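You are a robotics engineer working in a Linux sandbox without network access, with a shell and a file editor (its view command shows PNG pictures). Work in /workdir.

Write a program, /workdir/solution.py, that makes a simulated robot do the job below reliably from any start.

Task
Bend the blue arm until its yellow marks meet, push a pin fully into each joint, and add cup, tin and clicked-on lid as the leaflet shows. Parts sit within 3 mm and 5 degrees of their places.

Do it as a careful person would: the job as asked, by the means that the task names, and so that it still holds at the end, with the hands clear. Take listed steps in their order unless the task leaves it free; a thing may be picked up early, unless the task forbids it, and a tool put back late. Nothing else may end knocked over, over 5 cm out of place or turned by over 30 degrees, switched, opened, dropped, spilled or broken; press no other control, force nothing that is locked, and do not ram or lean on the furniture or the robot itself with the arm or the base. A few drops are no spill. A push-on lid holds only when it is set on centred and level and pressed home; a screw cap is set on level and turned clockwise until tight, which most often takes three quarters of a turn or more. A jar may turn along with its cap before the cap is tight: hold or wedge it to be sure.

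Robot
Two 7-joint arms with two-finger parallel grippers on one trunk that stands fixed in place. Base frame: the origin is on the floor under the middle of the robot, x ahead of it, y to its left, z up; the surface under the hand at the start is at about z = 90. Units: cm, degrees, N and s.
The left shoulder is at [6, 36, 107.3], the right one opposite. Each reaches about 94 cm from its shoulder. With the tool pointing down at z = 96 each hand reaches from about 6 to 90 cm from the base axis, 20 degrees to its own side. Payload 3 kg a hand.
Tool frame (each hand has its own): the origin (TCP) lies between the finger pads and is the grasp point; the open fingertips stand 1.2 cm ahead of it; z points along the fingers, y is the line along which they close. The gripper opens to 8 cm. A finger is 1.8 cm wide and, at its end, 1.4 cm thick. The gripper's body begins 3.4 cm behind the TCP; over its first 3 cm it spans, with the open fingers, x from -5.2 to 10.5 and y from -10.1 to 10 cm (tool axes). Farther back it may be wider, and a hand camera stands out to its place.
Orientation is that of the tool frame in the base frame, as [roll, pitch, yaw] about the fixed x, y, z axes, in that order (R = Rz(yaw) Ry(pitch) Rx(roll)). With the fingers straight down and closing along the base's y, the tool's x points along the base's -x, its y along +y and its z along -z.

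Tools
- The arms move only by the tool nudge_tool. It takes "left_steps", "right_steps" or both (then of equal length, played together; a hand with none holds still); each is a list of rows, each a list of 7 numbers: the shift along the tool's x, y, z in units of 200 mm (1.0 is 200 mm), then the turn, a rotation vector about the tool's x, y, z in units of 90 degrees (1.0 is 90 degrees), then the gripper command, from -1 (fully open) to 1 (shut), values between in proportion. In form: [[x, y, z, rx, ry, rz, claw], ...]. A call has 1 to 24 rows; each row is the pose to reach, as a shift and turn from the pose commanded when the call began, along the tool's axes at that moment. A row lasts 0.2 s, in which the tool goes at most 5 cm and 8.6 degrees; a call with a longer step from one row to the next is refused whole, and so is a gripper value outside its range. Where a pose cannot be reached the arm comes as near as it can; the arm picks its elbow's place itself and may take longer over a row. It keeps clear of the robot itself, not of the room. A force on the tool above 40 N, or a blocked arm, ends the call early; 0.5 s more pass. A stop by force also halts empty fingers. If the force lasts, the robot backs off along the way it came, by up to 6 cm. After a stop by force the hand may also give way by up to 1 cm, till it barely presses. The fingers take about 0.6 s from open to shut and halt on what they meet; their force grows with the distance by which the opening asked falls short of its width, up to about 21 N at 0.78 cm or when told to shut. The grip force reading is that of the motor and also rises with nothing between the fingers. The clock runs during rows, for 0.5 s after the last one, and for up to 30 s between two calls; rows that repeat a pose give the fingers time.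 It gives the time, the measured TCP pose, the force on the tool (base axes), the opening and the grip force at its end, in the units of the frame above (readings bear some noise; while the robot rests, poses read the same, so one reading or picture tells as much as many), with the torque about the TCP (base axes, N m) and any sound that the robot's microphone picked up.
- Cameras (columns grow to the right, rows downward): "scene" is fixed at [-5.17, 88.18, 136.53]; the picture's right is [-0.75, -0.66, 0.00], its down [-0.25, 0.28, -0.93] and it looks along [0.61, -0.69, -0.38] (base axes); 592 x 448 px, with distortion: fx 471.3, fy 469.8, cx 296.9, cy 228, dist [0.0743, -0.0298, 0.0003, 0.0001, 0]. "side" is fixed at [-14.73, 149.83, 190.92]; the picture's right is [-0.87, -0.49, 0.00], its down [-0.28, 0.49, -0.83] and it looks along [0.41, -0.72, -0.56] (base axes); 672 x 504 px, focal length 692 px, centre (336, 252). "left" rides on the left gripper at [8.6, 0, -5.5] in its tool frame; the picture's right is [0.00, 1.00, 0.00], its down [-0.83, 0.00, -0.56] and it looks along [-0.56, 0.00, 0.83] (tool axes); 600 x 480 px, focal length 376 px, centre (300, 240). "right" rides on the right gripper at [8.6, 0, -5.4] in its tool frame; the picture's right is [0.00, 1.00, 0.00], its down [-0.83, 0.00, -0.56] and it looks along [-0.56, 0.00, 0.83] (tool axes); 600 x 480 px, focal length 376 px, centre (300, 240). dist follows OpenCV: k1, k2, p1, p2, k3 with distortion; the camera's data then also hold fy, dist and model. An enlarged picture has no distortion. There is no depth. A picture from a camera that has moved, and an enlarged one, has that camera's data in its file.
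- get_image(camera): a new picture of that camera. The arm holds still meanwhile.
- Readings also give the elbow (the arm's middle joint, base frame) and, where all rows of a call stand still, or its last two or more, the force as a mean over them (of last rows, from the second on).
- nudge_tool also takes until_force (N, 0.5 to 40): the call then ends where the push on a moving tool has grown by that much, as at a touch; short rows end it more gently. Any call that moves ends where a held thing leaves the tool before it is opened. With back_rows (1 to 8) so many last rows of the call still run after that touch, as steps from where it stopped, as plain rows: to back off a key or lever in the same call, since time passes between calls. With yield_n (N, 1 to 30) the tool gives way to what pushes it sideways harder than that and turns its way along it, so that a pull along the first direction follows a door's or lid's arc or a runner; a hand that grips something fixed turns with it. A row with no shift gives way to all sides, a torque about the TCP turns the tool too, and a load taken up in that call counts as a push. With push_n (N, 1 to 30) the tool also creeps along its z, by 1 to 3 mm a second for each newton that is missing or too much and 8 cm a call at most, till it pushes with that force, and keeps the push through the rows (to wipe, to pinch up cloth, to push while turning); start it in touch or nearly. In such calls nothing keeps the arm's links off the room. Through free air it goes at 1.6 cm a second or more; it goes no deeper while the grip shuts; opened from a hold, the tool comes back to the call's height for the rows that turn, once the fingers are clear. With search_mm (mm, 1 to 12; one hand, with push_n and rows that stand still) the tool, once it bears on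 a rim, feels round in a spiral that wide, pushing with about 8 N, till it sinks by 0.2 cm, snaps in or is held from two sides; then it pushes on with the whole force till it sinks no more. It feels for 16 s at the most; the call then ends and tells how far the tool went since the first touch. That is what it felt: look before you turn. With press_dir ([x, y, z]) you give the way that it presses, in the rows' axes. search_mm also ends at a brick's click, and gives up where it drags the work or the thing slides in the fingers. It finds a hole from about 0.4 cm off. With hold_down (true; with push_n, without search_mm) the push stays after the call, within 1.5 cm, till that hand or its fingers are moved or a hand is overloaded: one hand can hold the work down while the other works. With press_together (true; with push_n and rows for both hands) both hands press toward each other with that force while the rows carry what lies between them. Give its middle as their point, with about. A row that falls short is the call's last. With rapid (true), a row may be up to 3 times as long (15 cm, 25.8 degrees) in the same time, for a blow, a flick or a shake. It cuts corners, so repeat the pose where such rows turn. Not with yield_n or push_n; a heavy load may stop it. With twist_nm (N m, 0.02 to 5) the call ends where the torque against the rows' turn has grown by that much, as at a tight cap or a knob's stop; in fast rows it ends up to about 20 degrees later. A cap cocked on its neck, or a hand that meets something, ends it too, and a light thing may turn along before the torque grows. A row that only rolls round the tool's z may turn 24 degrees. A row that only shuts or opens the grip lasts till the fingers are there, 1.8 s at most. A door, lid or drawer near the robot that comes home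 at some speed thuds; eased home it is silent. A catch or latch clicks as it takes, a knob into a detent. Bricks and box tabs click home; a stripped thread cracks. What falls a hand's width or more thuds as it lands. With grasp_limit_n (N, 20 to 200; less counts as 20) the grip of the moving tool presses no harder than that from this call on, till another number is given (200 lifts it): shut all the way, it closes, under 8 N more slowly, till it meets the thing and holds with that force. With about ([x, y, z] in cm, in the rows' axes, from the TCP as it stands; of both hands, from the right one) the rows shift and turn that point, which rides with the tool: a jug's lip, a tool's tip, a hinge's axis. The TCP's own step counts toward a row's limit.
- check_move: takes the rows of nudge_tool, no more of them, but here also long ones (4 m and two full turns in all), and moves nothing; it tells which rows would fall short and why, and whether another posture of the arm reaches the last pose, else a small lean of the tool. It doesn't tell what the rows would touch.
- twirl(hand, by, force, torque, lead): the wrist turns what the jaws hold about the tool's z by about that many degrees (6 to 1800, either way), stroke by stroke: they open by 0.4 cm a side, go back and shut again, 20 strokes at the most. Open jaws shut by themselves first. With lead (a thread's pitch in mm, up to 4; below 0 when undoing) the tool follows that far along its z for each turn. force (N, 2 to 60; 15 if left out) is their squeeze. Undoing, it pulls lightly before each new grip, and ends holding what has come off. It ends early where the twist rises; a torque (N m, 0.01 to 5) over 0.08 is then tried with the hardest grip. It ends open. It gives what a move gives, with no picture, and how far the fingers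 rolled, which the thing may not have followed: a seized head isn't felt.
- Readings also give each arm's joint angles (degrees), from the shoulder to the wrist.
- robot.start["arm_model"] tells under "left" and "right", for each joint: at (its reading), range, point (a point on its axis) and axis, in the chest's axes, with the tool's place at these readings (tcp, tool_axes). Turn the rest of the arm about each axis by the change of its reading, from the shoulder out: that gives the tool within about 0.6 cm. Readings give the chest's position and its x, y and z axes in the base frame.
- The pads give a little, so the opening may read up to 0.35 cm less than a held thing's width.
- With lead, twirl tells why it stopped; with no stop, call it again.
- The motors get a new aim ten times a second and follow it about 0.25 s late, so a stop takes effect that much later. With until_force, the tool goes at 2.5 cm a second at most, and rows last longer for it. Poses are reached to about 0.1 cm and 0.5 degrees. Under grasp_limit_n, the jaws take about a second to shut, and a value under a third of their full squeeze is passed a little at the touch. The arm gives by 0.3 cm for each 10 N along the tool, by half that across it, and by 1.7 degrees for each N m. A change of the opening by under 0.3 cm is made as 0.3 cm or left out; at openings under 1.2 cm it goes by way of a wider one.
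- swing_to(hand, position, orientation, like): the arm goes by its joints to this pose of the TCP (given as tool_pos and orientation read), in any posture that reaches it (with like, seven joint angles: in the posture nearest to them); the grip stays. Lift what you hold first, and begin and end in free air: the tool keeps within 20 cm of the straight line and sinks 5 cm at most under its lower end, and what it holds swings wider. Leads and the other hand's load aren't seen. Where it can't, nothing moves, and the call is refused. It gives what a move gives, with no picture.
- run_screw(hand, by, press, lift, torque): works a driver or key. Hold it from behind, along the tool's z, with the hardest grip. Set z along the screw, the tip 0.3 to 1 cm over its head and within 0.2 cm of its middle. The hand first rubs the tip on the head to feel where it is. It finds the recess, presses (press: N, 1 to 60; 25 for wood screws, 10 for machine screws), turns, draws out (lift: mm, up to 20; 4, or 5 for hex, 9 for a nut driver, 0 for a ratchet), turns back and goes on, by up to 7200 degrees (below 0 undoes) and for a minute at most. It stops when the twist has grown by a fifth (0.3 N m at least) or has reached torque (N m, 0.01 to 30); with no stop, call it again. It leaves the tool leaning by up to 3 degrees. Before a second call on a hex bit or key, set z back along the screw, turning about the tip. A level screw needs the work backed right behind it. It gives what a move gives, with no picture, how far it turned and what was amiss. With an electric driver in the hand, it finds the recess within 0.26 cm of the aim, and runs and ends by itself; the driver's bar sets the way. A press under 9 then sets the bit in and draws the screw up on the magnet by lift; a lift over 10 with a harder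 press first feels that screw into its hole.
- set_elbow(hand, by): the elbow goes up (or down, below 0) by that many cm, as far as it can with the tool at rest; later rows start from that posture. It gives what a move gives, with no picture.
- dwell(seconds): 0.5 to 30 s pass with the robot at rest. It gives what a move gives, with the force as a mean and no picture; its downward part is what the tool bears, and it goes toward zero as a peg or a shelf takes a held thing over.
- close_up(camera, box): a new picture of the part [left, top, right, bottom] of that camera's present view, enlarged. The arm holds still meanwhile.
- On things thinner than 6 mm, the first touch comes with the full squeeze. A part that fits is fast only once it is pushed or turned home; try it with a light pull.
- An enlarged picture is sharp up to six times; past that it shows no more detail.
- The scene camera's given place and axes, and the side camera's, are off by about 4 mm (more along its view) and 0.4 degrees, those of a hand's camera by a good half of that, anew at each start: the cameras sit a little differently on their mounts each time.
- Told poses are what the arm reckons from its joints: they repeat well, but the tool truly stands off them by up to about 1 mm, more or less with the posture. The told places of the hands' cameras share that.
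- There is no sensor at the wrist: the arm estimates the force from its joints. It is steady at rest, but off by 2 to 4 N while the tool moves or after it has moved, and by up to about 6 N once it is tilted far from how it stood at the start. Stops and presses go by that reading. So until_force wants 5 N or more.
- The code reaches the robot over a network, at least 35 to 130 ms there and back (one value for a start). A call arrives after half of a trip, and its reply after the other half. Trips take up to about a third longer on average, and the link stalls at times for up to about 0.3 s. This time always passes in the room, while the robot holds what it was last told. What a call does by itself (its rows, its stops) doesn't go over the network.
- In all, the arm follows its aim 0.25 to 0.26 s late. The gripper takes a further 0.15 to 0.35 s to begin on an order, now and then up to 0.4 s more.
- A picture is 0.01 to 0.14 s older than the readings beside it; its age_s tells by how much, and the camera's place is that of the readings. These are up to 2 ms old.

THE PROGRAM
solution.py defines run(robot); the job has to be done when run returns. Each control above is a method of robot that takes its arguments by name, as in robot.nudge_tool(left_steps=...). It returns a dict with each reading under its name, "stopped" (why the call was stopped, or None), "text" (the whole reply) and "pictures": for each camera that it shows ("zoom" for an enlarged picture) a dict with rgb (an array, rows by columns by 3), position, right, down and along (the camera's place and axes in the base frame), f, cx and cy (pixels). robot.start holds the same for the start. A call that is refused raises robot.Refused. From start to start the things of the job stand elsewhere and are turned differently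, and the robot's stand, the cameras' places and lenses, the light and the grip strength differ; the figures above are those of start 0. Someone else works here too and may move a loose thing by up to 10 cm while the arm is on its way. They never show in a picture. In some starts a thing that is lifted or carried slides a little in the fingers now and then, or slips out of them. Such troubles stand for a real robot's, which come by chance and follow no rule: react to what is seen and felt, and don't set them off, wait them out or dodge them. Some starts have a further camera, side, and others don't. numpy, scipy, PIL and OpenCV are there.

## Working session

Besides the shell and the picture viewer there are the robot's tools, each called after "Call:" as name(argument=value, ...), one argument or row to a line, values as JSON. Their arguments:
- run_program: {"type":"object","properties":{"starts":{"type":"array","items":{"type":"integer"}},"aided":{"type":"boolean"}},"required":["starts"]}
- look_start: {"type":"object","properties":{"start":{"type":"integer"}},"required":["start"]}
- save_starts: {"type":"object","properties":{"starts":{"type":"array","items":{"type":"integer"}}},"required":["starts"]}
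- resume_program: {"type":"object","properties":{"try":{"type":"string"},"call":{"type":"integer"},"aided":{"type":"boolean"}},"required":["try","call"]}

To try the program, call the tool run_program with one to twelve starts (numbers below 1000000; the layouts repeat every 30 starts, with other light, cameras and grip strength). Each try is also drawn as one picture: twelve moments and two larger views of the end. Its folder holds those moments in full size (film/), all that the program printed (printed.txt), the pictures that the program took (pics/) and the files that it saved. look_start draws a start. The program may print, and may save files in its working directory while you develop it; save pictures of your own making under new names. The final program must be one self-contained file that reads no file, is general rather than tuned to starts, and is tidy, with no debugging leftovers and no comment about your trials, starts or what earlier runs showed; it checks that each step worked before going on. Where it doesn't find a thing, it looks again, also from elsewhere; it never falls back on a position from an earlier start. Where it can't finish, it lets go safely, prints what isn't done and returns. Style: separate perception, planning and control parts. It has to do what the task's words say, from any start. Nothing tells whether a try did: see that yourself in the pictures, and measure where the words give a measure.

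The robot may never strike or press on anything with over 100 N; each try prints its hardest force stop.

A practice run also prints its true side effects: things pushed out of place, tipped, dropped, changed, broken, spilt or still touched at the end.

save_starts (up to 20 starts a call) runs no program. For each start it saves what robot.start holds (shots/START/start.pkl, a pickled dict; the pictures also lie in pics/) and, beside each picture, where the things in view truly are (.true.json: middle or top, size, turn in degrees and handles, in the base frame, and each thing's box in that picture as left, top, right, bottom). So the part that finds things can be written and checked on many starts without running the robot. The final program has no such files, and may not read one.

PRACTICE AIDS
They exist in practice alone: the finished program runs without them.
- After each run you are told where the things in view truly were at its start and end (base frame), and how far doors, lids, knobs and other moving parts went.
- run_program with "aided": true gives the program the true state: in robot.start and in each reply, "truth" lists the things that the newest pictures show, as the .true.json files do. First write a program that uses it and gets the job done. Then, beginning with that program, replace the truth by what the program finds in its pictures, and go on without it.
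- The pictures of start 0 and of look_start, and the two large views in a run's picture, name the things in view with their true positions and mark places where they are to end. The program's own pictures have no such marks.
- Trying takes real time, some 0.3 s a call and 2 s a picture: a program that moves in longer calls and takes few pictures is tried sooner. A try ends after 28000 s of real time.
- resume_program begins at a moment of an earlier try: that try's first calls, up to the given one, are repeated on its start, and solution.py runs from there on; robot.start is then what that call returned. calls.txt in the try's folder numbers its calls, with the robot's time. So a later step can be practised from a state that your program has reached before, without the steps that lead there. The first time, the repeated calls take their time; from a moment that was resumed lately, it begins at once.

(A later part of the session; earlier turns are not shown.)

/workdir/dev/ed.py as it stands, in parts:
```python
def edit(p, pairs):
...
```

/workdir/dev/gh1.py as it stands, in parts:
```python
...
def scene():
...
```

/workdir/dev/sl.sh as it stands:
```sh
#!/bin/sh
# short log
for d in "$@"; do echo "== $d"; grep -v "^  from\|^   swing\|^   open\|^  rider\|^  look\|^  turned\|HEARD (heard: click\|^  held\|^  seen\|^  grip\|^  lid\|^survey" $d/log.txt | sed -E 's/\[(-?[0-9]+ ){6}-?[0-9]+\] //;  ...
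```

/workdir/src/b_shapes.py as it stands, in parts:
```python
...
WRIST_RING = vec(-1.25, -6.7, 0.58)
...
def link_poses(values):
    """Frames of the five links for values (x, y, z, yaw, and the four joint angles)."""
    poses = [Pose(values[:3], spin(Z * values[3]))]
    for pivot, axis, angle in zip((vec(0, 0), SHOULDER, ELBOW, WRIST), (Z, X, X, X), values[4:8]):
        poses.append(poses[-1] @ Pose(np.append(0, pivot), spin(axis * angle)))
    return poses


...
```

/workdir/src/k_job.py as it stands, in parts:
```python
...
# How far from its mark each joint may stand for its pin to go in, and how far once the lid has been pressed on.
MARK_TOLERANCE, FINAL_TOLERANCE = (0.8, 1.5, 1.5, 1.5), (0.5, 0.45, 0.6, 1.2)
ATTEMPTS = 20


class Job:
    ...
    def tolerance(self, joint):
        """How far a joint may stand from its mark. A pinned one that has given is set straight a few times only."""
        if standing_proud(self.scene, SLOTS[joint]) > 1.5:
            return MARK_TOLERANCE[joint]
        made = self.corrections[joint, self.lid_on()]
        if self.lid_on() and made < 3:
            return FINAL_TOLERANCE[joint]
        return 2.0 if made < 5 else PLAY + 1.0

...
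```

```bash
cd /workdir; cat src/b_shapes.py
```

```text
# --------------------------------------------------------------------------
# Shapes of the parts and of the robot's hand
# --------------------------------------------------------------------------

BLUE = (-0.5, -0.5, 1.0)
NOT_BLUE = (0.5, 0.5, -1.0)
HOLE = (0.0, 0.0, -1.0)
DARK = (-0.33, -0.33, -0.33)
METAL = (0.0, 0.0, 0.0)
RED = (1.0, -0.5, -0.5)
ORANGE = (1.0, 0.0, -1.0)

# The blue arm, drawn with its marks together. Its frame stands on the table under the turret's
# axis, x runs along the three level joints, and the arm reaches toward -y.
JOINTS = ("turret", "shoulder", "elbow", "wrist")
# How far a pinned level joint gives under a load.
PLAY = 3.9
JOINT_RANGES = ((-45, 60), (-30, 45), (-90, 15), (-45, 75))
PLATE = (-9.0, 8.5, -17.5, 9.0)
PLATE_TOP, BASE_TOP, TURRET_TOP = 0.75, 3.8, 5.0
SHOULDER = vec(0, 10.5)
ELBOW = 17 * polar(110)
WRIST = 14 * polar(235)
FRONT = (-2.15, -0.38)
BACK = (-0.13, 1.9)
WRIST_RING = vec(-1.25, -6.7, 0.58)
CUP_RING = vec(-5.8, -13.5, 1.35)
# For each joint: the link that has the mouth of its pin's hole, the mouth, and the way in.
HOLES = (
    (1, np.append(5.52 * polar(121.9), TURRET_TOP), -Z),
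    (2, np.append(FRONT[0], 1.9 * polar(80)), X),
    (2, np.append(FRONT[0], ELBOW + 1.9 * polar(70)), X),
    (4, np.append(FRONT[0], 1.9 * polar(90)), X),
)


def blue_arm_links():
    """Solids and decals of base, turret, upper arm, forearm and wrist, each in its own frame."""
    def face_mark(degrees, inner, outer, centre, x):
        return Decal(at_x(dash(degrees, inner, outer, 0.36, centre), x), -X, NOT_BLUE)

    def top_mark(inner, outer, z):
        return Decal(at_z(dash(195, inner, outer, 0.36), z), Z, NOT_BLUE)

    def cap(centre):
        return Decal(at_x(circle(0.86, centre, 20), FRONT[0] - 0.09), -X, NOT_BLUE)

    def hole(joint):
        _, mouth, way = HOLES[joint]
        return Decal(Pose(mouth, axes_along(way))(at_z(circle(0.33, n=12), 0)), -way, HOLE)

    def motor(centre):
        return slab_x(circle(2.3, centre, 16), BACK[1], 3.5)

    origin, r = vec(0, 0), 1.25
    plate = [(x, y, r) for x in (PLATE[0] + r, PLATE[1] - r) for y in (PLATE[2] + r, PLATE[3] - r)]
    c, s = polar(235)
    cover = rectangle(4.15, 10.3, 3.0, 4.5) @ vec((c, s), (s, -c))
    base = [slab_z(rounded(plate, 16), 0, PLATE_TOP, DARK), drum(PLATE_TOP, BASE_TOP, 7.47, BLUE),
            top_mark(6.67, 7.43, BASE_TOP), drum(PLATE_TOP, CUP_RING[2], 2.42, centre=CUP_RING[:2], n=16)]
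    turret = [drum(BASE_TOP, TURRET_TOP, 6.58, BLUE),
              slab_x(rounded([(*SHOULDER, 3.57), (-2.9, TURRET_TOP, 0.1), (2.9, TURRET_TOP, 0.1)]), *BACK, BLUE),
              motor(SHOULDER), top_mark(5.36, 6.56, TURRET_TOP), hole(0),
              face_mark(10, 2.85, 3.52, SHOULDER, BACK[0])]
    upper = [slab_x(rounded([(0, 0, 2.8), (*ELBOW, 2.56)]), *FRONT, BLUE), cap(origin), cap(ELBOW), hole(1), hole(2),
             face_mark(10, 1.78, 2.62, origin, FRONT[0]), face_mark(125, 1.57, 2.41, ELBOW, FRONT[0])]
    forearm = [slab_x(rounded([(0, 0, 3.28), (*WRIST, 3.18)]), *BACK, BLUE), slab_x(cover, 0.3, 1.6, BLUE),
               motor(origin), motor(WRIST),
               face_mark(125, 2.54, 3.17, origin, BACK[0]), face_mark(40, 2.51, 3.12, WRIST, BACK[0])]
    wrist = [slab_x(rounded([(0, 0, 2.51), (-3.18, 0, 0.99)]), *FRONT, BLUE), cap(origin), hole(3),
             face_mark(40, 1.56, 2.41, origin, FRONT[0]),
             drum(-WRIST_RING[2], WRIST_RING[2], 2.56, METAL, True, WRIST_RING[:2], 24)]
    return base, turret, upper, forearm, wrist


LINKS = blue_arm_links()


def link_poses(values):
    """Frames of the five links for values (x, y, z, yaw, and the four joint angles)."""
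    poses = [Pose(values[:3], spin(Z * values[3]))]
    for pivot, axis, angle in zip((vec(0, 0), SHOULDER, ELBOW, WRIST), (Z, X, X, X), values[4:8]):
        poses.append(poses[-1] @ Pose(np.append(0, pivot), spin(axis * angle)))
    return poses


def with_angle(values, joint, angle):
    values = np.array(values, float)
    values[4 + joint] = angle
    return values


def blue_arm(values, links=5):
    return [(item, pose) for items, pose in zip(LINKS[:links], link_poses(values)) for item in items]


# A pin's frame lies in the middle of its head, with z toward the tip. Tin, lid and cup have
# their frames in the middle of the foot, with z up.
HEAD_RADIUS, HEAD_HALF, SHAFT_RADIUS, PIN_TIP = 0.8, 0.9, 0.3, 4.5
SHAFT = PIN_TIP - HEAD_HALF
TIN_FLANGE, TIN_TOP, LID_FOOT, LID_TOP, CUP_TOP = 4.08, 7.0, 6.2, 3.4, 5.25
PIN_HEAD = lathe(((-HEAD_HALF, 0.65), (-0.855, 0.755), (-0.75, HEAD_RADIUS), (HEAD_HALF, HEAD_RADIUS)), RED, n=24)
SHAFT_PROFILE = ((HEAD_HALF, SHAFT_RADIUS), (PIN_TIP - 0.18, SHAFT_RADIUS), (PIN_TIP, 0.18))
PARTS = {
    "pin": [PIN_HEAD, lathe(SHAFT_PROFILE, METAL, n=12)],
    "tin": [lathe(((0, 1.7), (TIN_FLANGE, 2.0)), METAL), drum(TIN_FLANGE, 4.35, 2.35, METAL, n=32),
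            drum(4.35, TIN_TOP, 2.0, METAL, n=32), Decal(at_z(circle(1.9, n=32), TIN_TOP), Z, DARK)],
    "lid": [drum(0, 1.22, 2.35, METAL, True, n=32), lathe(((1.22, 2.35), (2.0, 0.88))),
            lathe(((2.0, 0.88), (LID_TOP - 0.12, 0.88), (LID_TOP, 0.76)), METAL, n=24),
            Decal(at_z(circle(2.03, n=32), 0), -Z, METAL)],
    "cup": [lathe(((0, 1.78), (CUP_TOP, 2.54)), ORANGE)],
}
# The parts in the detail that a close look shows, and that tells how they are tilted.
CLOSE_PARTS = dict(PARTS, cup=[lathe(((0, 1.68), (0.06, 1.82), (0.2, 1.88), (CUP_TOP, 2.555)), ORANGE)],
                   pin=[PIN_HEAD, lathe(SHAFT_PROFILE, METAL, True, n=12),
                        Decal(at_z(circle(HEAD_RADIUS, n=24), HEAD_HALF), Z, METAL)])
# Spheres along each part's axis, as (z, radius), that stand for it while it is carried.
BULK = {"pin": ((-0.3, 0.9), (0.3, 0.9), (1.6, 0.4), (2.4, 0.4), (3.3, 0.4), (4.2, 0.4)),
        "tin": ((1.4, 2.0), (4.2, 2.4), (5.6, 2.2)), "lid": ((1.0, 2.4), (2.6, 1.1)),
        "cup": ((1.5, 2.2), (4.0, 2.7))}

HOLDER = box(-8.5, 8.5, -2.5, 2.5, 0, 4, DARK)
# The leaflet's frame lies in the middle of its lower edge, with x leading behind it.
LEAFLET_WIDTH, LEAFLET_RISE = 42.0, vec(13.5, 0, 26.5)
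LEAFLET = Solid([at_z(rectangle(-1, 20, -23, 23), 0), at_z(rectangle(12.5, 15.5, -23, 23), 27)])


def frame_on(place, axis):
    """A frame for a round thing, with x up where the thing lies."""
    return Pose(place, axes(axis, X if abs(axis[2]) > 0.75 else Z))


class Thing:
    """A part. One that fills a slot rides on a link of the blue arm; one that has fallen may lie any way up."""

    def __init__(self, kind, pose):
        self.kind, self.pose = kind, pose
        self.slot = self.link = self.seat = None
        self.sure, self.fallen, self.sightings = True, False, []

    def placed(self, pose=None):
        return [(item, pose or self.pose) for item in PARTS[self.kind]]

    def solids(self, pose):
        return [(item, pose) for item in PARTS[self.kind] if isinstance(item, Solid)]

    def skin(self):
        return corners_of(self.placed())[::5]

    def bulk(self):
        return np.array([(*self.pose(Z * z), radius) for z, radius in BULK[self.kind]])

    @property
    def middle(self):
        return self.bulk()[:, :3].mean(0)


class Scene:
    """What is known of the things on the table."""

    def __init__(self):
        self.arm = None
        self.things = []
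        self.furniture = {}

    def loose(self, kind):
        return [thing for thing in self.things if thing.kind == kind and thing.link is None]

    def riders(self):
        return [thing for thing in self.things if thing.link is not None]

    def filler(self, slot):
        return next((thing for thing in self.things if thing.slot == slot), None)

    def attach(self, thing, pose, slot, link):
        thing.pose, thing.slot, thing.link = pose, slot, link
        thing.seat = link_poses(self.arm)[link].inverse() @ pose

    def lose(self, thing, guess):
        thing.pose, thing.slot, thing.link, thing.sure, thing.fallen = guess, None, None, False, True

    def set_arm(self, values):
        self.arm = np.array(values, float)
        for thing in self.riders():
            thing.pose = link_poses(self.arm)[thing.link] @ thing.seat

    def floor_at(self, spot):
        """The height of the table, or of the blue arm's plate, under a spot."""
        x, y, _ = link_poses(self.arm)[0].inverse()(spot)
        return TABLE + PLATE_TOP * (PLATE[0] < x < PLATE[1] and PLATE[2] < y < PLATE[3])

    def assembly(self, arm, links=5, without=()):
        """The first links of the blue arm with the parts that ride on them, for given values."""
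        frames = link_poses(arm)
        return blue_arm(arm, links) + [part for thing in self.riders() if thing.link < links and thing not in without
                                       for part in thing.placed(frames[thing.link] @ thing.seat)]

    def solids(self, without=(), arm=None, links=5):
        """All placed solids but those of some things, with the blue arm as it is or as given."""
        placed = self.assembly(self.arm if arm is None else arm, links, without) + list(self.furniture.values())
        placed += [part for thing in self.things if thing.link is None and thing not in without
                   for part in thing.placed()]
        return [(item, pose) for item, pose in placed if isinstance(item, Solid)]


# Where a hand's camera is meant to sit in the tool's frame.
CAMERA = Pose((8.6, 0, -5.45), axes(vec(-0.563, 0, 0.826), Y))
# A finger's pad in the tool's x and z: the centre and radius of its rounded corners, and where it begins.
PAD_CORNER, PAD_ROUND, PAD_BACK, PAD_THICKNESS = vec(0.41, 0, 0.73), 0.47, -0.55, 1.42


def fingertip(way):
    """The point of the shut fingers that leads when they move along a direction in the tool's frame."""
    return PAD_CORNER * (np.sign(way[0].round(3)), 0, 1) + PAD_ROUND * unit(way * (1, 0, 1))


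def finger_solids(gap, margin=0.0):
    """The two fingers in the tool's frame."""
    x, _, z = PAD_CORNER
    pad = rounded([(side * u, v, radius + margin) for side in (1, -1)
                   for u, v, radius in ((x, z, PAD_ROUND), (x + PAD_ROUND - 0.02, PAD_BACK + 0.02, 0.02))], 24)
    solids = []
    for sign in (1, -1):
        def section(half, inner, outer, z):
            span = sorted((sign * (gap / 2 + inner - margin), sign * (gap / 2 + outer + margin)))
            return at_z(rectangle(-half - margin, half + margin, *span), z)
        faces = [np.insert(pad, 1, sign * (gap / 2 + y), 1) for y in (-margin / 3, PAD_THICKNESS + margin)]
        solids += [Solid(faces, METAL),
                   Solid([section(1.0, 0.8, 1.6, PAD_BACK + 0.1), section(1.1, 1.0, 2.8, -2.4)]),
                   Solid([section(1.1, 1.0, 2.8, -2.4), section(1.1, 1.0, 2.8, -3.6)])]
    return solids
```

```bash
cd /workdir; cat src/h_ways.py
```

```text
# --------------------------------------------------------------------------
# Planning: ways to bend the joints
# --------------------------------------------------------------------------


class Grip:
    """Where the tool takes hold of a link: its pose in the link's frame, the width there and the solids touched."""

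    def __init__(self, link, pose, width, touched, cost):
        self.link, self.pose, self.width, self.touched, self.cost = link, pose, width, touched, cost


def grip_poses(x, spot, side):
    """The two poses that come from one side onto a spot in a link's plane and close across that plane."""
    return [Pose(np.append(x, spot), axes(np.append(0, -polar(side)), np.append(0, polar(side + flip))))
            for flip in (90, -90)]


def arm_grips(link, touched, faces, along, places, edges):
    return [Grip(link, pose, faces[1] - faces[0] + 0.2, touched,
                 abs(lean) / 60 + abs(place - places[1]) / 8 + (edge - edges[0]) / 3)
            for place in places for edge in edges for lean in (-40, -20, 0, 20, 40)
            for pose in grip_poses(np.mean(faces), place * polar(along) + edge * polar(along - 90), along - 90 + lean)]


def ring_grips():
    """Grips across the wrist's ring. Those with the fingertips alone leave room for the tin."""
    centre = Pose((*WRIST_RING[:2], 0))
    sides = [(side, 0.0) for side in (90, 98, 106, 113, 120, 130, 140)]
    sides += [(side, 0.7) for side in (150, 156, 162, 170, 180)]
    return [Grip(4, centre @ Pose(R=spin(Z * turn)) @ pose.backed(back), 5.1, LINKS[4][-1:],
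                 abs(side - 120) / 60 + abs(turn) / 40)
            for side, back in sides for turn in (0, -12, 12, -25, 25, -40, 40) for pose in grip_poses(0, (0, 0), side)]


UPPER_GRIPS = arm_grips(2, LINKS[2][:1], FRONT, 110, (9, 11, 12.5), (1.0, 1.8))
FOREARM_GRIPS = arm_grips(3, LINKS[3][:2], BACK, 235, (6.5, 8, 9.5), (2.2, 2.9))
# For each joint, the sets of grips by which it can be bent.
GRIPS = ((FOREARM_GRIPS, UPPER_GRIPS), (UPPER_GRIPS,), (FOREARM_GRIPS,), (ring_grips(),))


def bend_ways(scene, joint, grips):
    """Ways that take hold of one link, turn a joint until its marks meet, and let go."""
    link, opening = grips[0].link, min(8.0, grips[0].width + 2.6)
    stages = []
    for angle in np.linspace(scene.arm[4 + joint], 0, 5):
        arm = with_angle(scene.arm, joint, angle)
        solids = scene.solids(arm=arm)
        stages.append((link_poses(arm)[link], [part for part in solids if part[0] not in grips[0].touched],
                       [part for part in solids if part[0] in grips[0].touched]))

    def near(grip, stage, back=0.0):
        frame, others, touched = stages[stage]
        return Step((frame @ grip.pose).backed(back), opening, others, touched)

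    def far(grip, stage):
        frame, others, touched = stages[stage]
        return Step((frame @ grip.pose).backed(9.0), opening, others + touched, room=SWING_ROOM)

    short_lever = joint == 0 and link == 2
    return [Way([far(grip, 0), near(grip, 0, 4.0)] + [near(grip, stage) for stage in range(5)]
                + [near(grip, 4, 4.0), far(grip, 4)], grip.cost + 1.5 * short_lever, grip, link) for grip in grips]


# --------------------------------------------------------------------------
# Planning: ways to pick parts up and to put them in
# --------------------------------------------------------------------------

ROLLS = range(0, 360, 15)
RISE, AWAY = 2.5, 7.5
# How far above its seat the lid comes to rest before it is pressed.
LID_PROUD = 0.3


class Hold:
    """A part's frame in the tool's, its width between the fingers, and whether it can be put in so."""

    def __init__(self, kind, seat, width, cost, fitting=True):
        self.kind, self.seat, self.width, self.cost, self.fitting = kind, seat, width, cost, fitting
        self.opening = min(8.0, width + (1.8 if kind == "pin" else 2.4))
        self.load = np.array([(*seat(Z * z), radius) for z, radius in BULK[kind]])

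    def seated(self, seat):
        """The hold as it is seen to be. A part that seems to have turned far is to be taken afresh."""
        return Hold(self.kind, seat, self.width, self.cost, self.fitting and angle_between(seat.z, self.seat.z) < 15)

    def fits(self, gap):
        return self.width - 0.45 < gap < self.width + 0.4

    def tool_for(self, pose, roll):
        return pose @ Pose(R=spin(Z * roll)) @ self.seat.inverse()


def leaning(lean):
    """The directions down and level, in the frame of a tool that leans with its camera low."""
    turn = spin(Y * lean)
    return turn @ Z, turn @ X


def pin_holds():
    """Holds across the head, across the shaft and from end to end, just clear of the table."""
    holds = []
    for lean in (-45, -30, -15, 0, 15, 30):
        down, level = leaning(lean)
        line = fingertip(down) - 0.57 * down + level * np.linspace(-2, 2, 161)[:, None]
        spot = line[finger_solids(0)[0].clearance(line + 0.5 * Y) < 0].mean(0)
        for sign in (1, -1):
            for axis, place, width, cost in ((sign * level, 0.0, 1.6, 0.0), (sign * level, 2.9, 0.6, 0.6),
                                             (sign * Y, 1.8, 5.4, 0.8)):
                fitting = place == 0 and axis[2] > -0.01
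                holds.append(Hold("pin", Pose(spot - place * axis, axes(axis, -down)), width,
                                  cost + abs(lean) / 90 + 0.5 * (axis[0] > 0 and fitting), fitting))
    return holds


def vessel_holds(kind, height, width, up=1, leans=(0, 20, 41, 46, -20, -45, -65, -90)):
    """Holds from above and from the side, with the fingertips at a height from the foot.

    With up = -1 they are for a vessel that stands on its head.
    """
    holds = []
    for lean in leans:
        down, level = leaning(lean)
        seat = Pose(down * (up * height + fingertip(down) @ down), axes(-up * down, level))
        holds.append(Hold(kind, seat, width, abs(lean) / 60, up > 0))
    return holds


def lid_holds():
    """Holds on the knob. The one with the fingertips alone is for a lid that lies on its side."""
    across, = vessel_holds("lid", 2.1, 1.76, leans=(85,))
    return vessel_holds("lid", 2.15, 1.76) + [Hold("lid", Pose(0.8 * Z) @ across.seat, across.width, 0.5, False)]


HOLDS = {"pin": pin_holds(), "lid": lid_holds(),
         "tin": vessel_holds("tin", 4.75, 4.0) + vessel_holds("tin", 2.4, 3.7, -1),
         "cup": vessel_holds("cup", 3.2, 5.0) + vessel_holds("cup", 2.2, 4.15, -1)}


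class Goal:
    """Where a part is to go, the direction and length of its last run, and the slot and link that take it."""

    def __init__(self, pose, way, run, slot=None, link=None, cost=0.0):
        self.pose, self.way, self.run, self.slot, self.link, self.cost = pose, way, run, slot, link, cost


# The places for the parts, in the leaflet's order.
SLOTS = tuple(f"{joint} pin" for joint in JOINTS) + ("tin", "lid", "cup")


def slot_goal(scene, slot):
    frames = link_poses(scene.arm)
    if slot == "cup":
        return Goal(frame_on(frames[0](np.append(CUP_RING[:2], PLATE_TOP)), Z), -Z, 2.0, slot, 0)
    if slot in ("tin", "lid"):
        foot, run = (0.0, TIN_FLANGE + 1.2) if slot == "tin" else (LID_FOOT, 2.6)
        up = frames[4].z
        return Goal(frame_on(frames[4](WRIST_RING) + (foot - TIN_FLANGE) * up, up), -up, run, slot, 4)
    link, mouth, way = HOLES[SLOTS.index(slot)]
    way = frames[link].R @ way
    return Goal(frame_on(frames[link](mouth) - HEAD_HALF * way, way), way, SHAFT + 1.0, slot, link)


def standing_proud(scene, slot):
    """How far the part in a slot stands out of its seat; inf where there is none."""
    thing, goal = scene.filler(slot), slot_goal(scene, slot)
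    return (goal.pose.p - thing.pose.p) @ goal.way if thing else np.inf


def sinking(arm, tool):
    """The blue arm's values once a load on its ring has used up the play, and the poses that follow the ring there."""
    sunk = np.concatenate([arm[:5], np.full(3, PLAY)])
    seat = link_poses(arm)[4].inverse() @ tool
    return sunk, [link_poses(values)[4] @ seat for values in np.linspace(arm, sunk, 5)[1:]]


# How each part may be put down on the table. A lid that is left leaning on its rim falls upright.
LAYS = {"pin": RESTS["pin"][:1], "cup": RESTS["cup"][:2], "tin": RESTS["tin"][:2], "lid": ((90, 0), (48, 1.57))}


def table_goals(scene, thing, count):
    """Free places on the table, near the thing and far from all else, to lay or stand it on."""
    across = np.arange(max(-45, scene.arm[1] - 55), min(45, scene.arm[1] + 33), 3)
    spots = balls(np.arange(36, 56, 3), across, (TABLE + 2,), 0)
    room = clearance(spots[:, None], scene.solids([thing]), 11.0)
    costs = 0.5 * (11 - room) + 0.02 * np.linalg.norm(spots[:, :3] - thing.pose.p, axis=1)
    costs += 0.02 * np.abs(spots[:, 0] - 45)
    goals = []
    for _ in range(count):
        spot, cost = spots[costs.argmin(), :3], costs.min()
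        costs = np.where(np.linalg.norm(spots[:, :3] - spot, axis=1) < 13, np.inf, costs)
        for rank, (rise, height) in enumerate(LAYS[thing.kind]):
            for axis in resting_axes(rise, 45):
                place = spot + Z * (height - 2) - 1.8 * axis * (1, 1, 0)
                goals.append(Goal(frame_on(place, axis), -Z, RISE, cost=cost + 3 * rank))
    return goals


def ways_out(way, tool):
    """Directions in which a hand may leave after backing out against the given way, with their cost."""
    return [(-way, 0.0), (unit(-way - 1.2 * tool.z), 0.15), (unit(-way - X + 0.3 * Z), 0.4)]


def in_sight(tool, point):
    """Whether a hand's camera has a point well within its picture."""
    across, down, along = (tool @ CAMERA).inverse()(point)
    return abs(across) < 0.6 * along and -0.45 * along < down < 0.3 * along


def pick_ways(scene, thing, holds, only=None):
    """Ways that come down on a thing, take it and lift it."""
    others, own = scene.solids([thing]), thing.solids(thing.pose)
    everything, middle = others + own, thing.middle
    ways = []
    for hold, roll in itertools.product(holds, [only[0]] if only else ROLLS):
        grip = hold.tool_for(thing.pose, roll)
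        if grip.z[2] < 0.1 and abs(grip.R[2, 1]) < 0.4:
            raised = grip.shifted(RISE * Z)
            for exit_, (out, cost) in enumerate(ways_out(-Z, grip)):
                if not only or exit_ == only[1]:
                    clear = raised.shifted(AWAY * out)
                    steps = [Step(clear, hold.opening, everything, room=SWING_ROOM),
                             Step(raised, hold.opening, others, own), Step(grip, hold.opening, others, own),
                             Step(raised, hold.width, others, load=hold.load),
                             Step(clear, hold.width, others, load=hold.load, room=SWING_ROOM)]
                    cost += hold.cost + 2 * abs(grip.R[2, 1]) + (not in_sight(clear, middle))
                    ways.append(Way(steps, cost, (roll, exit_), hold, thing, hold))
    return ways


def pressing_pose(tool, goal):
    """The pose in which the leading edge of the shut fingers lies on the head of a seated pin."""
    return Pose(goal.pose(-HEAD_HALF * Z) - tool.R @ fingertip(goal.way @ tool.R), tool.R)


def place_ways(scene, thing, holds, goal, only=None):
    """Ways that bring a held thing to a goal and leave it there.

    A pin is left standing proud in its hole and is then pressed home with the fingertips.
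    """
    others, own = scene.solids([thing]), thing.solids(goal.pose)
    pressed = thing.kind == "pin" and goal.slot is not None
    prouds = (1.0, 1.5, 2.0) if pressed else {"lid": (LID_PROUD,), None: (0.0, 0.25, 0.6, 1.5)}.get(goal.slot, (0.0,))
    ways = []
    for hold, roll in itertools.product(holds, [only[0]] if only else ROLLS):
        home = hold.tool_for(goal.pose, roll)
        if home.z[2] > 0.1 or (goal.slot is None and abs(home.R[2, 1]) > 0.4):
            continue
        before = home.shifted(-goal.run * goal.way)
        for (exit_, (out, cost)), proud in itertools.product(enumerate(ways_out(goal.way, home)), prouds):
            if only and exit_ != only[1]:
                continue
            clear = before.shifted((AWAY - 2.0) * out)
            steps = [Step(clear, hold.width, others, load=hold.load, room=SWING_ROOM),
                     Step(before, hold.width, others, load=hold.load),
                     Step(home.shifted(-proud * goal.way), hold.opening, others)]
            if pressed:
                press = pressing_pose(home, goal)
                steps += [Step(press.shifted(-(proud + 1.0) * goal.way), hold.opening, others),
                          Step(press, 0.0, others)]
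            gap = 0.0 if pressed else hold.opening
            steps += [Step(before, gap, others, own), Step(clear, gap, others + own, room=SWING_ROOM)]
            cost += goal.cost + (0.5 if pressed else 2.0) * proud
            ways.append(Way(steps, cost, (roll, exit_, proud), hold, thing, hold, goal))
    return ways


def press_ways(scene, goal, only=None):
    """Ways for the shut fingers to a pin that stands proud in its hole, and on until it is home."""
    pin = scene.filler(goal.slot)
    others, own = scene.solids([pin]), pin.solids(pin.pose)
    ways = []
    for lean, roll in [only] if only else itertools.product((-90, -60, -30, 0, 30, 45), ROLLS):
        press = pressing_pose(goal.pose @ Pose(R=spin(Z * roll) @ spin(Y * lean)), goal)
        behind = press.shifted(-(standing_proud(scene, goal.slot) + 1.0) * goal.way)
        for out, cost in ways_out(goal.way, press):
            steps = [Step(behind.shifted((AWAY - 2.0) * out), 0.0, others + own, room=SWING_ROOM),
                     Step(behind, 0.0, others + own), Step(press, 0.0, others)]
            ways.append(Way(steps, cost + abs(lean) / 120, (lean, roll)))
    return ways


class Pusher:
    """A tool that pushes things along the table with its lower fingertip, or with both shut."""

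    def __init__(self, gap, tilt, lean, yaw):
        self.gap, self.cost = gap, abs(tilt) / 40 + abs(lean) / 60
        self.turn = spin(Z * yaw) @ spin(X * (180 + tilt)) @ spin(Y * lean)
        points = finger_balls(gap)[:, :3] @ self.turn.T
        self.tip = points[points[:, 2] < points[:, 2].min() + 1.0]

    def behind(self, spot, way):
        """The tool's pose in which the tip, on its way, has just come to a spot."""
        path = axes(Z, way)
        ahead, across, up = (self.tip @ path).T
        return Pose(spot - path @ vec(ahead.max(), across.mean(), up.min()), self.turn)


# A pushing fingertip passes just over the table, or just over the blue arm's plate.
PUSH_HEIGHTS = (0.3, PLATE_TOP + 0.2)


def pusher_probes(scene, thing):
    """Ways that bring each kind of pusher to where a thing is, to tell which ones have room there."""
    others, spot = scene.solids([thing]), np.append(thing.pose.p[:2], TABLE + PUSH_HEIGHTS[1])
    hands = [(0.0, tilt) for tilt in (0, -20, 20)] + [(8.0, tilt) for tilt in (-12, 12, -25, 25, -40, 40)]
    pushers = [Pusher(gap, tilt, lean, yaw) for (gap, tilt), lean, yaw
               in itertools.product(hands, range(-45, 46, 15), range(0, 360, 15))]
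    return [Way([Step(pusher.behind(spot, X), pusher.gap, others)], pusher.cost, pusher) for pusher in pushers]


def free_shifts(scene, thing):
    """Shifts along the table that a thing has room for, first those that bring it most into the open.

    A lying thing that is pushed aslant rolls off to the side.
    """
    others, bulk, found = scene.solids([thing]), thing.bulk(), []
    for turn, length in itertools.product(range(0, 360, 18), (4, 7, 11)):
        shift = length * heading(azimuth(thing.pose.z) + turn)
        passed = bulk + np.linspace(0.1, 1, 10)[:, None, None] * np.append(shift, 0)
        x, y, _ = thing.middle + shift
        if x > AREA_X[0] + 5 and clearance(passed, others).min() > min(0.3, clearance(bulk, others) - 0.1):
            room = clearance(balls([x], [y], TABLE + vec(1, 7, 14, 21), 0)[:, None], others, 12.0)
            aslant = abs(polar(2 * turn)[1]) * (1 - thing.pose.z[2] ** 2)
            found.append((0.1 * length + 0.3 * shift[0] + 4 * aslant - room.clip(0, (4, 12, 12, 12)).sum(), shift))
    return [shift for _, shift in sorted(found, key=lambda pair: pair[0])]


def shove_ways(scene, thing, pushers, shift):
    """Ways that come down behind a thing and push it along the table. They are left as they were entered."""
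    others, own, way = scene.solids([thing]), thing.solids(thing.pose), unit(shift)
    moved = thing.solids(thing.pose.shifted(shift))
    ahead, across, _ = ((thing.bulk()[:, :3] - thing.pose.p) @ axes(Z, way)).T
    radii = thing.bulk()[:, 3]
    spot = thing.pose.p - way * ((radii - ahead)[np.abs(across) < radii + 1.2].max() + 0.6)
    ways = []
    for pusher, height in itertools.product(pushers, PUSH_HEIGHTS):
        start = pusher.behind(np.append(spot[:2], scene.floor_at(thing.pose.p) + height), way)
        raised, stroke = start.shifted(RISE * Z), shift + 0.6 * way
        for out, cost in ways_out(-Z, start):
            steps = [Step(raised.shifted(AWAY * out), pusher.gap, others + own, room=SWING_ROOM)]
            steps += [Step(pose, pusher.gap, others + own) for pose in (raised, start)]
            steps += [Step(start.shifted(share * stroke), pusher.gap, others) for share in (0.25, 0.5, 0.75)]
            steps += [Step(start.shifted(stroke), pusher.gap, others, moved)]
            ways.append(Way(steps, pusher.cost + cost + height, shift, thing=thing))
    return ways


class Transfers:
    """Finds a pick and a place that go together, if need be by way of a free spot on the table."""

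    def __init__(self, planner, scene, postures):
        self.planner, self.scene, self.postures = planner, scene, postures
        self.failures = collections.Counter()

    def best(self, hand, ways, keep, seeds=6):
        """The cheapest reachable way for each hold."""
        distinct = {}
        for way in sorted(ways, key=lambda way: way.cost):
            distinct.setdefault((way.hold, way.goal, way.choice[0]), way)
        found = self.planner.reachable(hand, list(distinct.values()), self.postures(hand), keep, seeds)
        return {way.hold: way for way in reversed(found)}

    def picks(self, things, holds):
        """For each hand and hold, the cheapest way to pick up one of the things."""
        found = {}
        for thing in things:
            ways = self.planner.clear_ways(pick_ways(self.scene, thing, holds))
            for hand in HANDS:
                for hold, way in self.best(hand, ways, 24).items():
                    way.cost += 0.7 * self.failures[hold]
                    if (hand, hold) not in found or way.cost < found[hand, hold].cost:
                        found[hand, hold] = way
        return found

    def places(self, thing, holds, goals, hands=HANDS, room=1.0):
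        """For each hand and hold, the cheapest way to bring the thing to one of the goals."""
        ways = [way for goal in goals for way in self.planner.clear_ways(
            [way.with_room(room) for way in place_ways(self.scene, thing, holds, goal)])]
        return {(hand, hold): way for hand in hands for hold, way in self.best(hand, ways, 24).items()}

    @staticmethod
    def cheapest(picks, places):
        pairs = [(picks[key], places[key]) for key in picks if key in places]
        return min(pairs, key=lambda pair: pair[0].cost + pair[1].cost, default=None)

    def finals(self, thing, goal):
        """The ways in which a thing can be put in at its goal, and the holds that they use."""
        finals = self.places(thing, [hold for hold in HOLDS[thing.kind] if hold.fitting], [goal])
        return finals, list(dict.fromkeys(hold for _, hold in finals))

    def stops(self, thing, finals, useful):
        """Places on the table from which the thing can be taken to its goal, the cheapest first."""
        stops, lies = [], thing.pose
        for stop in table_goals(self.scene, thing, 3):
            thing.pose = settled(thing.kind, stop.pose, self.scene)
            onward = self.cheapest(self.picks([thing], useful), finals)
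            if onward:
                stop.cost += onward[0].cost + onward[1].cost
                stops.append(stop)
        thing.pose = lies
        return sorted(stops, key=lambda stop: stop.cost)[:8]

    def plan(self, things, goal):
        """A pick and a place that bring one of the things to the goal, or at least nearer to it."""
        finals, useful = self.finals(things[0], goal)
        direct = self.cheapest(self.picks(things, useful), finals)
        cost = direct[0].cost + direct[1].cost if direct else np.inf
        if not finals or cost < 9:
            return direct
        firsts = sorted(self.picks(things, HOLDS[things[0].kind]).items(), key=lambda item: item[1].cost)
        for thing in dict.fromkeys(way.thing for _, way in firsts):
            mine = dict([(key, way) for key, way in firsts if way.thing is thing][:8])
            holds = list(dict.fromkeys(hold for _, hold in mine))
            pair = self.cheapest(mine, self.places(thing, holds, self.stops(thing, finals, useful)))
            if pair and pair[0].cost + pair[1].cost < cost + 1:
                return pair
        return direct

    def onward(self, hand, thing, hold, goals):
        """The cheapest way for a hand to bring what it holds to one of the goals, or None."""
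        for room in (1.0, 0.4):
            for way in self.places(thing, [hold], goals, [hand], room).values():
                return way
        return None

    def shoves(self, thing):
        """For each free shift that a hand can give a thing, the cheapest way to do so."""
        def reachable(ways, keep):
            ways = self.planner.clear_ways(ways)
            return sorted((way for hand in HANDS
                           for way in self.planner.reachable(hand, ways, self.postures(hand), keep, 6)),
                          key=lambda way: way.cost)

        pushers = list(dict.fromkeys(way.choice for way in reachable(pusher_probes(self.scene, thing), 300)))[:100]
        for shift in free_shifts(self.scene, thing):
            yield from reachable(shove_ways(self.scene, thing, pushers, shift), 30)[:1]

    def shove(self, thing):
        """A way to push a thing to where it can be picked up, or at least toward there; or None.

        A lid that lies on its side rolls round when it is pushed, which may bring its knob within reach.
        """
        ways, lies = [], thing.pose
        for way in itertools.islice(self.shoves(thing), self.failures[thing], self.failures[thing] + 10):
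            thing.pose = lies.shifted(way.choice)
            easy = any(pick.cost < 4 for pick in self.picks([thing], HOLDS[thing.kind]).values())
            thing.pose = lies
            if easy:
                return way
            ways.append(way)
        hemmed_in = clearance(thing.bulk(), self.scene.solids([thing]), 20.0) < 15
        return ways[0] if ways and (hemmed_in or thing.fallen) else None
```

```bash
cd /workdir/dev && python3 - <<'E'
from ed import edit
edit('k_job.py',[
('''MARK_TOLERANCE, FINAL_TOLERANCE = (0.8, 1.5, 1.5, 1.5), (0.5, 0.45, 0.6, 1.2)
''','''MARK_TOLERANCE, FINAL_TOLERANCE = (0.8, 1.5, 1.5, 1.5), (0.5, 0.45, 0.6, 1.2)
# How far the joints together may then leave the tin from its place; beyond that, each is held to half its tolerance.
RING_TOLERANCE = 0.24
'''),
('''            return FINAL_TOLERANCE[joint]
''','''            return FINAL_TOLERANCE[joint] * (1.0 if ring_offset(self.scene.arm) < RING_TOLERANCE else 0.5)
''')])
edit('b_shapes.py',[
('''def blue_arm(values, links=5):''','''def ring_offset(values):
    """How far the wrist's ring stands from where it is with all marks together."""
    straight = np.append(values[:4], np.zeros(4))
    return np.linalg.norm(link_poses(values)[4](WRIST_RING) - link_poses(straight)[4](WRIST_RING))


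def blue_arm(values, links=5):''')])
E
cd ..; sh build.sh; python3 -c "
import solution as s, numpy as np
for a in ([0.12,0.35,0.5,0.91],[0.1,0.2,0.3,1.6],[0.5,0,0,0],[0,0.45,0,0],[0,0,0.6,0],[0,0,0,1.2],[0.25,0.225,0.3,0.6]):
    print(a, s.ring_offset(np.array([58,18,90,0]+a)))
"; for r in runs/053_start*; do grep "  look True" $r/log.txt | tail -1 | sed 's/\].*(\([^(]*\))$/] \1/'; done
```

```text
[0.12, 0.35, 0.5, 0.91] 0.3666281869783089
[0.1, 0.2, 0.3, 1.6] 0.33881687023553997
[0.5, 0, 0, 0] 0.1796147958236741
[0, 0.45, 0, 0] 0.16622716972140672
[0, 0, 0.6, 0] 0.19181824980402018
[0, 0, 0, 1.2] 0.14084670314387032
[0.25, 0.225, 0.3, 0.6] 0.24619845343184937
  look True [58.54 8.51 89.92 0.07 -0.22 0.32 0.36 -0.07] -0.20 0.40 0.30 0.10
  look True [58.49 3.60 90.03 0.06 0.37 0.25 -0.05 -0.50] 0.50 0.20 0.00 -0.80
  look True [58.62 18.49 90.00 0.04 0.12 0.35 0.50 0.91] 0.10 0.20 0.30 1.60
  look True [58.50 -1.48 89.99 0.03 0.08 0.28 0.37 0.51] 0.10 0.30 0.30 0.40
  look True [58.59 18.55 90.05 -0.03 -0.03 0.29 0.29 0.02] 0.00 0.30 0.10 0.20
  look True [63.65 8.43 89.97 -0.07 -0.27 0.21 0.16 0.15] -0.10 0.20 0.20 0.20
  look True [63.54 3.57 90.05 0.06 -0.34 0.30 0.02 -0.41] -0.20 0.30 0.10 -0.10
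  look True [63.54 23.53 89.99 0.02 0.47 0.03 -0.03 -0.20] 0.60 -0.00 0.00 0.00
  look True [58.53 -1.47 90.01 -0.01 0.36 0.26 0.15 -0.42] 0.30 0.30 0.00 0.00
  look True [63.60 -1.46 89.99 -0.07 0.35 0.12 0.12 -0.36] 0.40 0.10 0.10 -0.10
  look True [63.54 3.48 90.07 -0.02 0.15 0.14 0.13 0.02] 0.20 0.10 0.20 0.30
  look True [58.56 13.58 90.03 0.11 0.49 0.14 -0.20 -0.17] 0.60 0.20 -0.20 -0.20
```

Call:
run_program(
  starts=[75,77],
  aided=true,
)

```text
start 75: the program ran to its end; ended at 984 s after 541 calls; force stops 0; side effects: none; picture: runs/054_start75/film.png
truly, at the start (base frame, cm): red locking pin middle [71.7, 24.4, 90.8], turned -173.0 degrees; red locking pin middle [40.2, 34.3, 90.8], turned 22.0 degrees; red locking pin middle [47.9, 37.0, 90.8], turned 10.0 degrees; red locking pin middle [39.3, 11.4, 90.8], turned -120.0 degrees; small shaker tin middle [56.8, -15.8, 93.5], turned 58.0 degrees; small orange cup middle [57.3, -24.8, 92.6], turned 54.0 degrees; small shaker lid middle [43.0, -17.4, 91.7], turned 171.0 degrees; blue wrist middle [70.9, -5.6, 105.1], turned to 45.0 degrees (shut -45.0, open 75.0); blue forearm middle [69.1, 2.4, 108.7], turned to -60.0 degrees (shut -90.0, open 15.0); blue upper arm middle [60.6, 12.4, 105.8], turned to 30.0 degrees (shut -30.0, open 45.0); pin holder middle [55.0, 41.0, 92.0], turned -90.0 degrees; blue turret middle [59.0, 18.8, 96.9], turned to 30.0 degrees (shut -45.0, open 60.0); leaflet middle [87.0, 38.3, 103.3], turned -87.0 degrees
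truly, at the end (base frame, cm): red locking pin middle [57.2, 4.5, 106.7], turned -82.0 degrees; red locking pin middle [57.1, 18.8, 102.4], turned -90.0 degrees; red locking pin middle [57.2, 13.1, 118.2], turned -89.0 degrees; red locking pin middle [55.6, 23.2, 94.1], turned 124.0 degrees; small shaker tin middle [57.3, -2.2, 104.8], turned 72.0 degrees; small orange cup middle [52.8, 5.0, 93.4], turned 84.0 degrees; small shaker lid middle [57.3, -2.2, 109.2], turned -159.0 degrees; pin holder middle [55.0, 41.0, 92.0], turned -90.0 degrees
truly, parts that move: blue wrist turns from -45 (shut) to 75 (open) degrees: 45 at the start, -0.9 to 45 on the way, 0.1 at the end; blue forearm turns from -90 (shut) to 15 (open) degrees: -60 at the start, -60 to 4.6 on the way, -0.1 at the end; blue upper arm turns from -30 (shut) to 45 (open) degrees: 30 at the start, -0.2 to 30.2 on the way, 0.7 at the end; blue turret turns from -45 (shut) to 60 (open) degrees: 30 at the start, -0 to 30.6 on the way, 0.4 at the end
Turret pin: the pin is not where it was.
Done.

start 77: the program ran to its end; ended at 821 s after 446 calls; force stops 0; side effects: none; picture: runs/054_start77/film.png
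truly, at the start (base frame, cm): red locking pin middle [42.3, 7.1, 90.8], turned -140.0 degrees; red locking pin middle [66.3, 12.4, 90.8], turned 5.0 degrees; red locking pin middle [65.2, 18.9, 90.8], turned -80.0 degrees; red locking pin middle [43.4, -2.4, 90.8], turned -159.0 degrees; small shaker tin middle [64.1, -50.8, 93.5], turned 128.0 degrees; small orange cup middle [57.9, -32.9, 92.6], turned -5.0 degrees; small shaker lid middle [38.5, -32.7, 91.7], turned -55.0 degrees; blue wrist middle [70.9, -25.6, 105.1], turned to 45.0 degrees (shut -45.0, open 75.0); blue forearm middle [69.1, -17.6, 108.7], turned to -60.0 degrees (shut -90.0, open 15.0); blue upper arm middle [60.6, -7.6, 105.8], turned to 30.0 degrees (shut -30.0, open 45.0); blue turret middle [59.0, -1.2, 96.9], turned to 30.0 degrees (shut -45.0, open 60.0); pin holder middle [55.0, 21.0, 92.0], turned -90.0 degrees; leaflet middle [83.3, 26.9, 103.3], turned -92.0 degrees
truly, at the end (base frame, cm): red locking pin middle [55.6, 3.2, 94.1], turned 56.0 degrees; red locking pin middle [57.1, -15.3, 106.8], turned -89.0 degrees; red locking pin middle [57.1, -6.7, 118.2], turned -91.0 degrees; red locking pin middle [57.1, -1.2, 102.4], turned -91.0 degrees; small shaker tin middle [57.2, -22.1, 104.9], turned -175.0 degrees; small orange cup middle [52.8, -15.0, 93.4], turned -50.0 degrees; small shaker lid middle [57.2, -22.1, 109.3], turned -86.0 degrees
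truly, parts that move: blue wrist turns from -45 (shut) to 75 (open) degrees: 45 at the start, -0.3 to 45 on the way, 0.3 at the end; blue forearm turns from -90 (shut) to 15 (open) degrees: -60 at the start, -60 to 4.6 on the way, 0.1 at the end; blue upper arm turns from -30 (shut) to 45 (open) degrees: 30 at the start, 0.1 to 30 on the way, 0.1 at the end; blue turret turns from -45 (shut) to 60 (open) degrees: 30 at the start, -0.1 to 30.4 on the way, 0 at the end
Cup: no free route.
Done.
```

```bash
cd /workdir; grep -v "swing\|open True\|rider\|from " runs/054_start75/log.txt | tail -62 | cut -c1-170 | sed 's/\] [-0-9 ]* ()/]/'; sh dev/sl.sh runs/054_start77 | tail -3
```

```text
  lid [57.76 -2.69 108.69] [1.00 -0.80 1.60] 
  lid [57.78 -2.71 108.52] [0.70 -0.40 2.20] 
  lid [57.76 -2.64 108.32] [0.40 -1.80 2.50] 
  lid [57.77 -2.64 108.26] [-0.30 -1.40 3.60] 
  lid [57.76 -2.63 108.11] [0.20 -2.80 5.00] 
  lid [57.76 -2.59 108.00] [-0.30 -3.40 7.00] 
  HEARD (heard: snap)
  lid [57.78 -2.57 107.95] [-1.00 -3.60 9.20] heard: snap
  look True [58.60 18.48 90.02 -0.00 0.61 4.08 3.77 3.89] (0.80 4.10 3.90 3.70)
bend 1 left [2 -2 -8 124 66 82 58] 0.95 2
  look True [58.56 18.45 89.98 0.00 0.78 4.10 3.82 4.02] (0.80 4.10 3.90 3.70)
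  HEARD (heard: click)
  turned -4.03 [-6.20 -4.40 -2.90] [-0.00 0.10 0.28]
  look True [58.60 18.48 90.02 -0.00 0.42 0.07 3.50 3.72] (0.50 0.10 3.60 3.30)
bend 2 right [8 4 15 111 66 59 78] 1.41 3
  look False [58.60 18.48 90.02 -0.00 0.42 0.07 3.50 3.72] (0.50 0.10 3.60 3.30)
  HEARD (heard: click)
  turned -3.66 [-2.80 0.80 -1.90] [-0.04 -0.05 -0.01]
  look True [58.62 18.46 90.01 0.00 0.39 0.07 -0.13 3.31] (0.60 0.10 0.10 3.10)
bend 3 left [75 43 -14 84 -70 106 -55] 5.21 4
  look True [58.54 18.48 90.01 0.00 0.55 0.14 -0.10 3.34] (0.60 0.10 0.10 3.10)
  HEARD (heard: click)
  turned -3.19 [-2.60 1.30 2.80] [-0.03 -0.00 0.06]
  look True [58.60 18.47 90.00 0.00 0.70 0.25 -0.10 -0.55] (1.00 0.20 -0.10 -0.20)
bend 1 left [0 -2 -9 124 68 86 58] 0.95 2
  look False [58.60 18.47 90.00 0.00 0.70 0.25 -0.10 -0.55] (1.00 0.20 -0.10 -0.20)
  turned -0.05 [-4.80 -4.10 -1.30] [0.05 0.14 0.21]
  look True [58.60 18.48 90.02 0.00 0.67 0.37 0.01 -0.29] (0.90 0.30 0.10 0.20)
bend 1 left [-1 -1 -7 125 69 84 56] 0.95 2
  look False [58.60 18.48 90.02 0.00 0.67 0.37 0.01 -0.29] (0.90 0.30 0.10 0.20)
  turned -0.17 [-6.30 -2.90 -0.90] [0.04 0.13 0.18]
  look True [58.60 18.48 90.01 0.00 0.63 0.49 0.16 -0.07] (0.80 0.40 0.20 0.40)
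bend 0 left [39 39 9 45 -34 120 -53] 2.40 3
  look True [58.57 18.44 90.04 0.01 0.73 0.49 0.19 0.01] (0.80 0.40 0.20 0.40)
  turned -0.56 [2.60 -2.90 4.40] [0.01 0.01 0.02]
  look True [58.60 18.49 90.03 0.01 -0.05 0.47 0.34 0.21] (0.20 0.40 0.40 0.50)
bend 2 left [47 38 -8 47 -25 117 -57] 2.39 3
  look True [58.59 18.38 90.04 0.01 0.06 0.48 0.34 0.34] (0.20 0.40 0.40 0.50)
  turned -0.30 [-1.00 1.20 2.60] [0.01 0.02 0.07]
  look True [58.61 18.49 90.03 0.01 0.42 0.54 -0.18 0.36] (0.60 0.40 -0.10 0.50)
bend 0 right [-2 5 26 110 61 57 82] 2.33 3
  look False [58.61 18.49 90.03 0.01 0.42 0.54 -0.18 0.36] (0.60 0.40 -0.10 0.50)
  turned -0.35 [0.50 2.30 0.60] [0.00 0.00 0.00]
  look True [58.61 18.46 90.01 0.01 -0.04 0.55 -0.03 0.61] (0.10 0.50 0.00 0.60)
bend 3 left [57 42 12 85 -81 115 -51] 5.19 4
  look True [58.55 18.48 90.01 0.01 0.03 0.58 -0.03 0.61] (0.10 0.50 0.00 0.60)
  turned -0.47 [-3.00 -0.70 4.90] [0.01 -0.01 0.01]
  look True [58.61 18.46 90.01 0.01 0.20 0.68 -0.14 0.19] (0.40 0.70 -0.10 0.10)
pick cup [57.42 -24.86 90.00] right [-54 -36 76 142 -7 31 74] 3.75 [-0.66 -0.00 -0.75] 5.00 (135 1)
  look False [58.61 18.46 90.01 0.01 0.20 0.68 -0.14 0.19] (0.40 0.70 -0.10 0.10)
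  seen True [57.33 -24.83 90.00] [-0.00 -0.00 1.00]
  look False [58.61 18.46 90.01 0.01 0.20 0.68 -0.14 0.19] (0.40 0.70 -0.10 0.10)
  seen True [57.37 -24.88 90.00] [-0.00 -0.00 1.00]
  grip 4.92 [0.10 1.90 -1.00]
  look False [58.61 18.46 90.01 0.01 0.20 0.68 -0.14 0.19] (0.40 0.70 -0.10 0.10)
  held 1.00 205 ([2.94 0.05 3.40] [-0.66 -0.00 -0.75]) true ([1.22 -0.00 1.39] 54.00 0 model mid [1.24 -0.00 1.43])
place cup [-55 -38 99 125 0 29 68] 1.41 (165 1 0.00) [52.81 4.96 90.76]
  look True [58.61 18.44 90.00 0.01 0.07 0.66 -0.20 0.04] (0.40 0.70 -0.10 0.10)
  held 1.00 204 ([2.97 -0.04 3.46] [-0.66 -0.00 -0.75]) true ([1.32 -0.04 1.42] 84.00 0 model mid [1.21 0.04 1.45])
  look True [58.63 18.50 90.03 0.01 0.09 0.66 -0.20 0.07] (0.40 0.70 -0.10 0.10)
  in - 0.03 [-0.80 0.70 -1.40] [52.83 5.00 90.78]
  look True [58.61 18.47 90.01 0.01 0.17 0.68 -0.18 0.20] (0.40 0.70 -0.10 0.10)
pick tin [64.31 -50.98 90.00] right 0.46 [-0.00 -0.00 -1.00] 4.00 (165 0) place tin 1.56 (225 0 0.00) [57.71 -21.93 101.21] in - -0.00 [-0.90 -1.00 0.20] [57.62 -21.93 101.16]
pick lid [38.54 -32.78 90.00] right 0.98 [0.34 -0.00 -0.94] 1.76 (180 0) place lid 2.90 (150 0 0.30) [57.71 -22.06 107.37] in - 0.00 [-4.00 -2.50 -0.10] [57.61 -22.11 107.40] HEARD (heard: snap) bend 1 left bend 2 right bend 3 right bend 2 right bend 0 right
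pick cup [57.97 -32.86 90.00] right 4.31 [-0.72 -0.00 -0.69] 5.00 (240 1) place cup 2.52 (195 2 0.00) [52.77 -15.02 90.75] in - -0.02 [1.50 -0.10 1.10] [52.74 -14.99 90.83] SETBACK no free route
```

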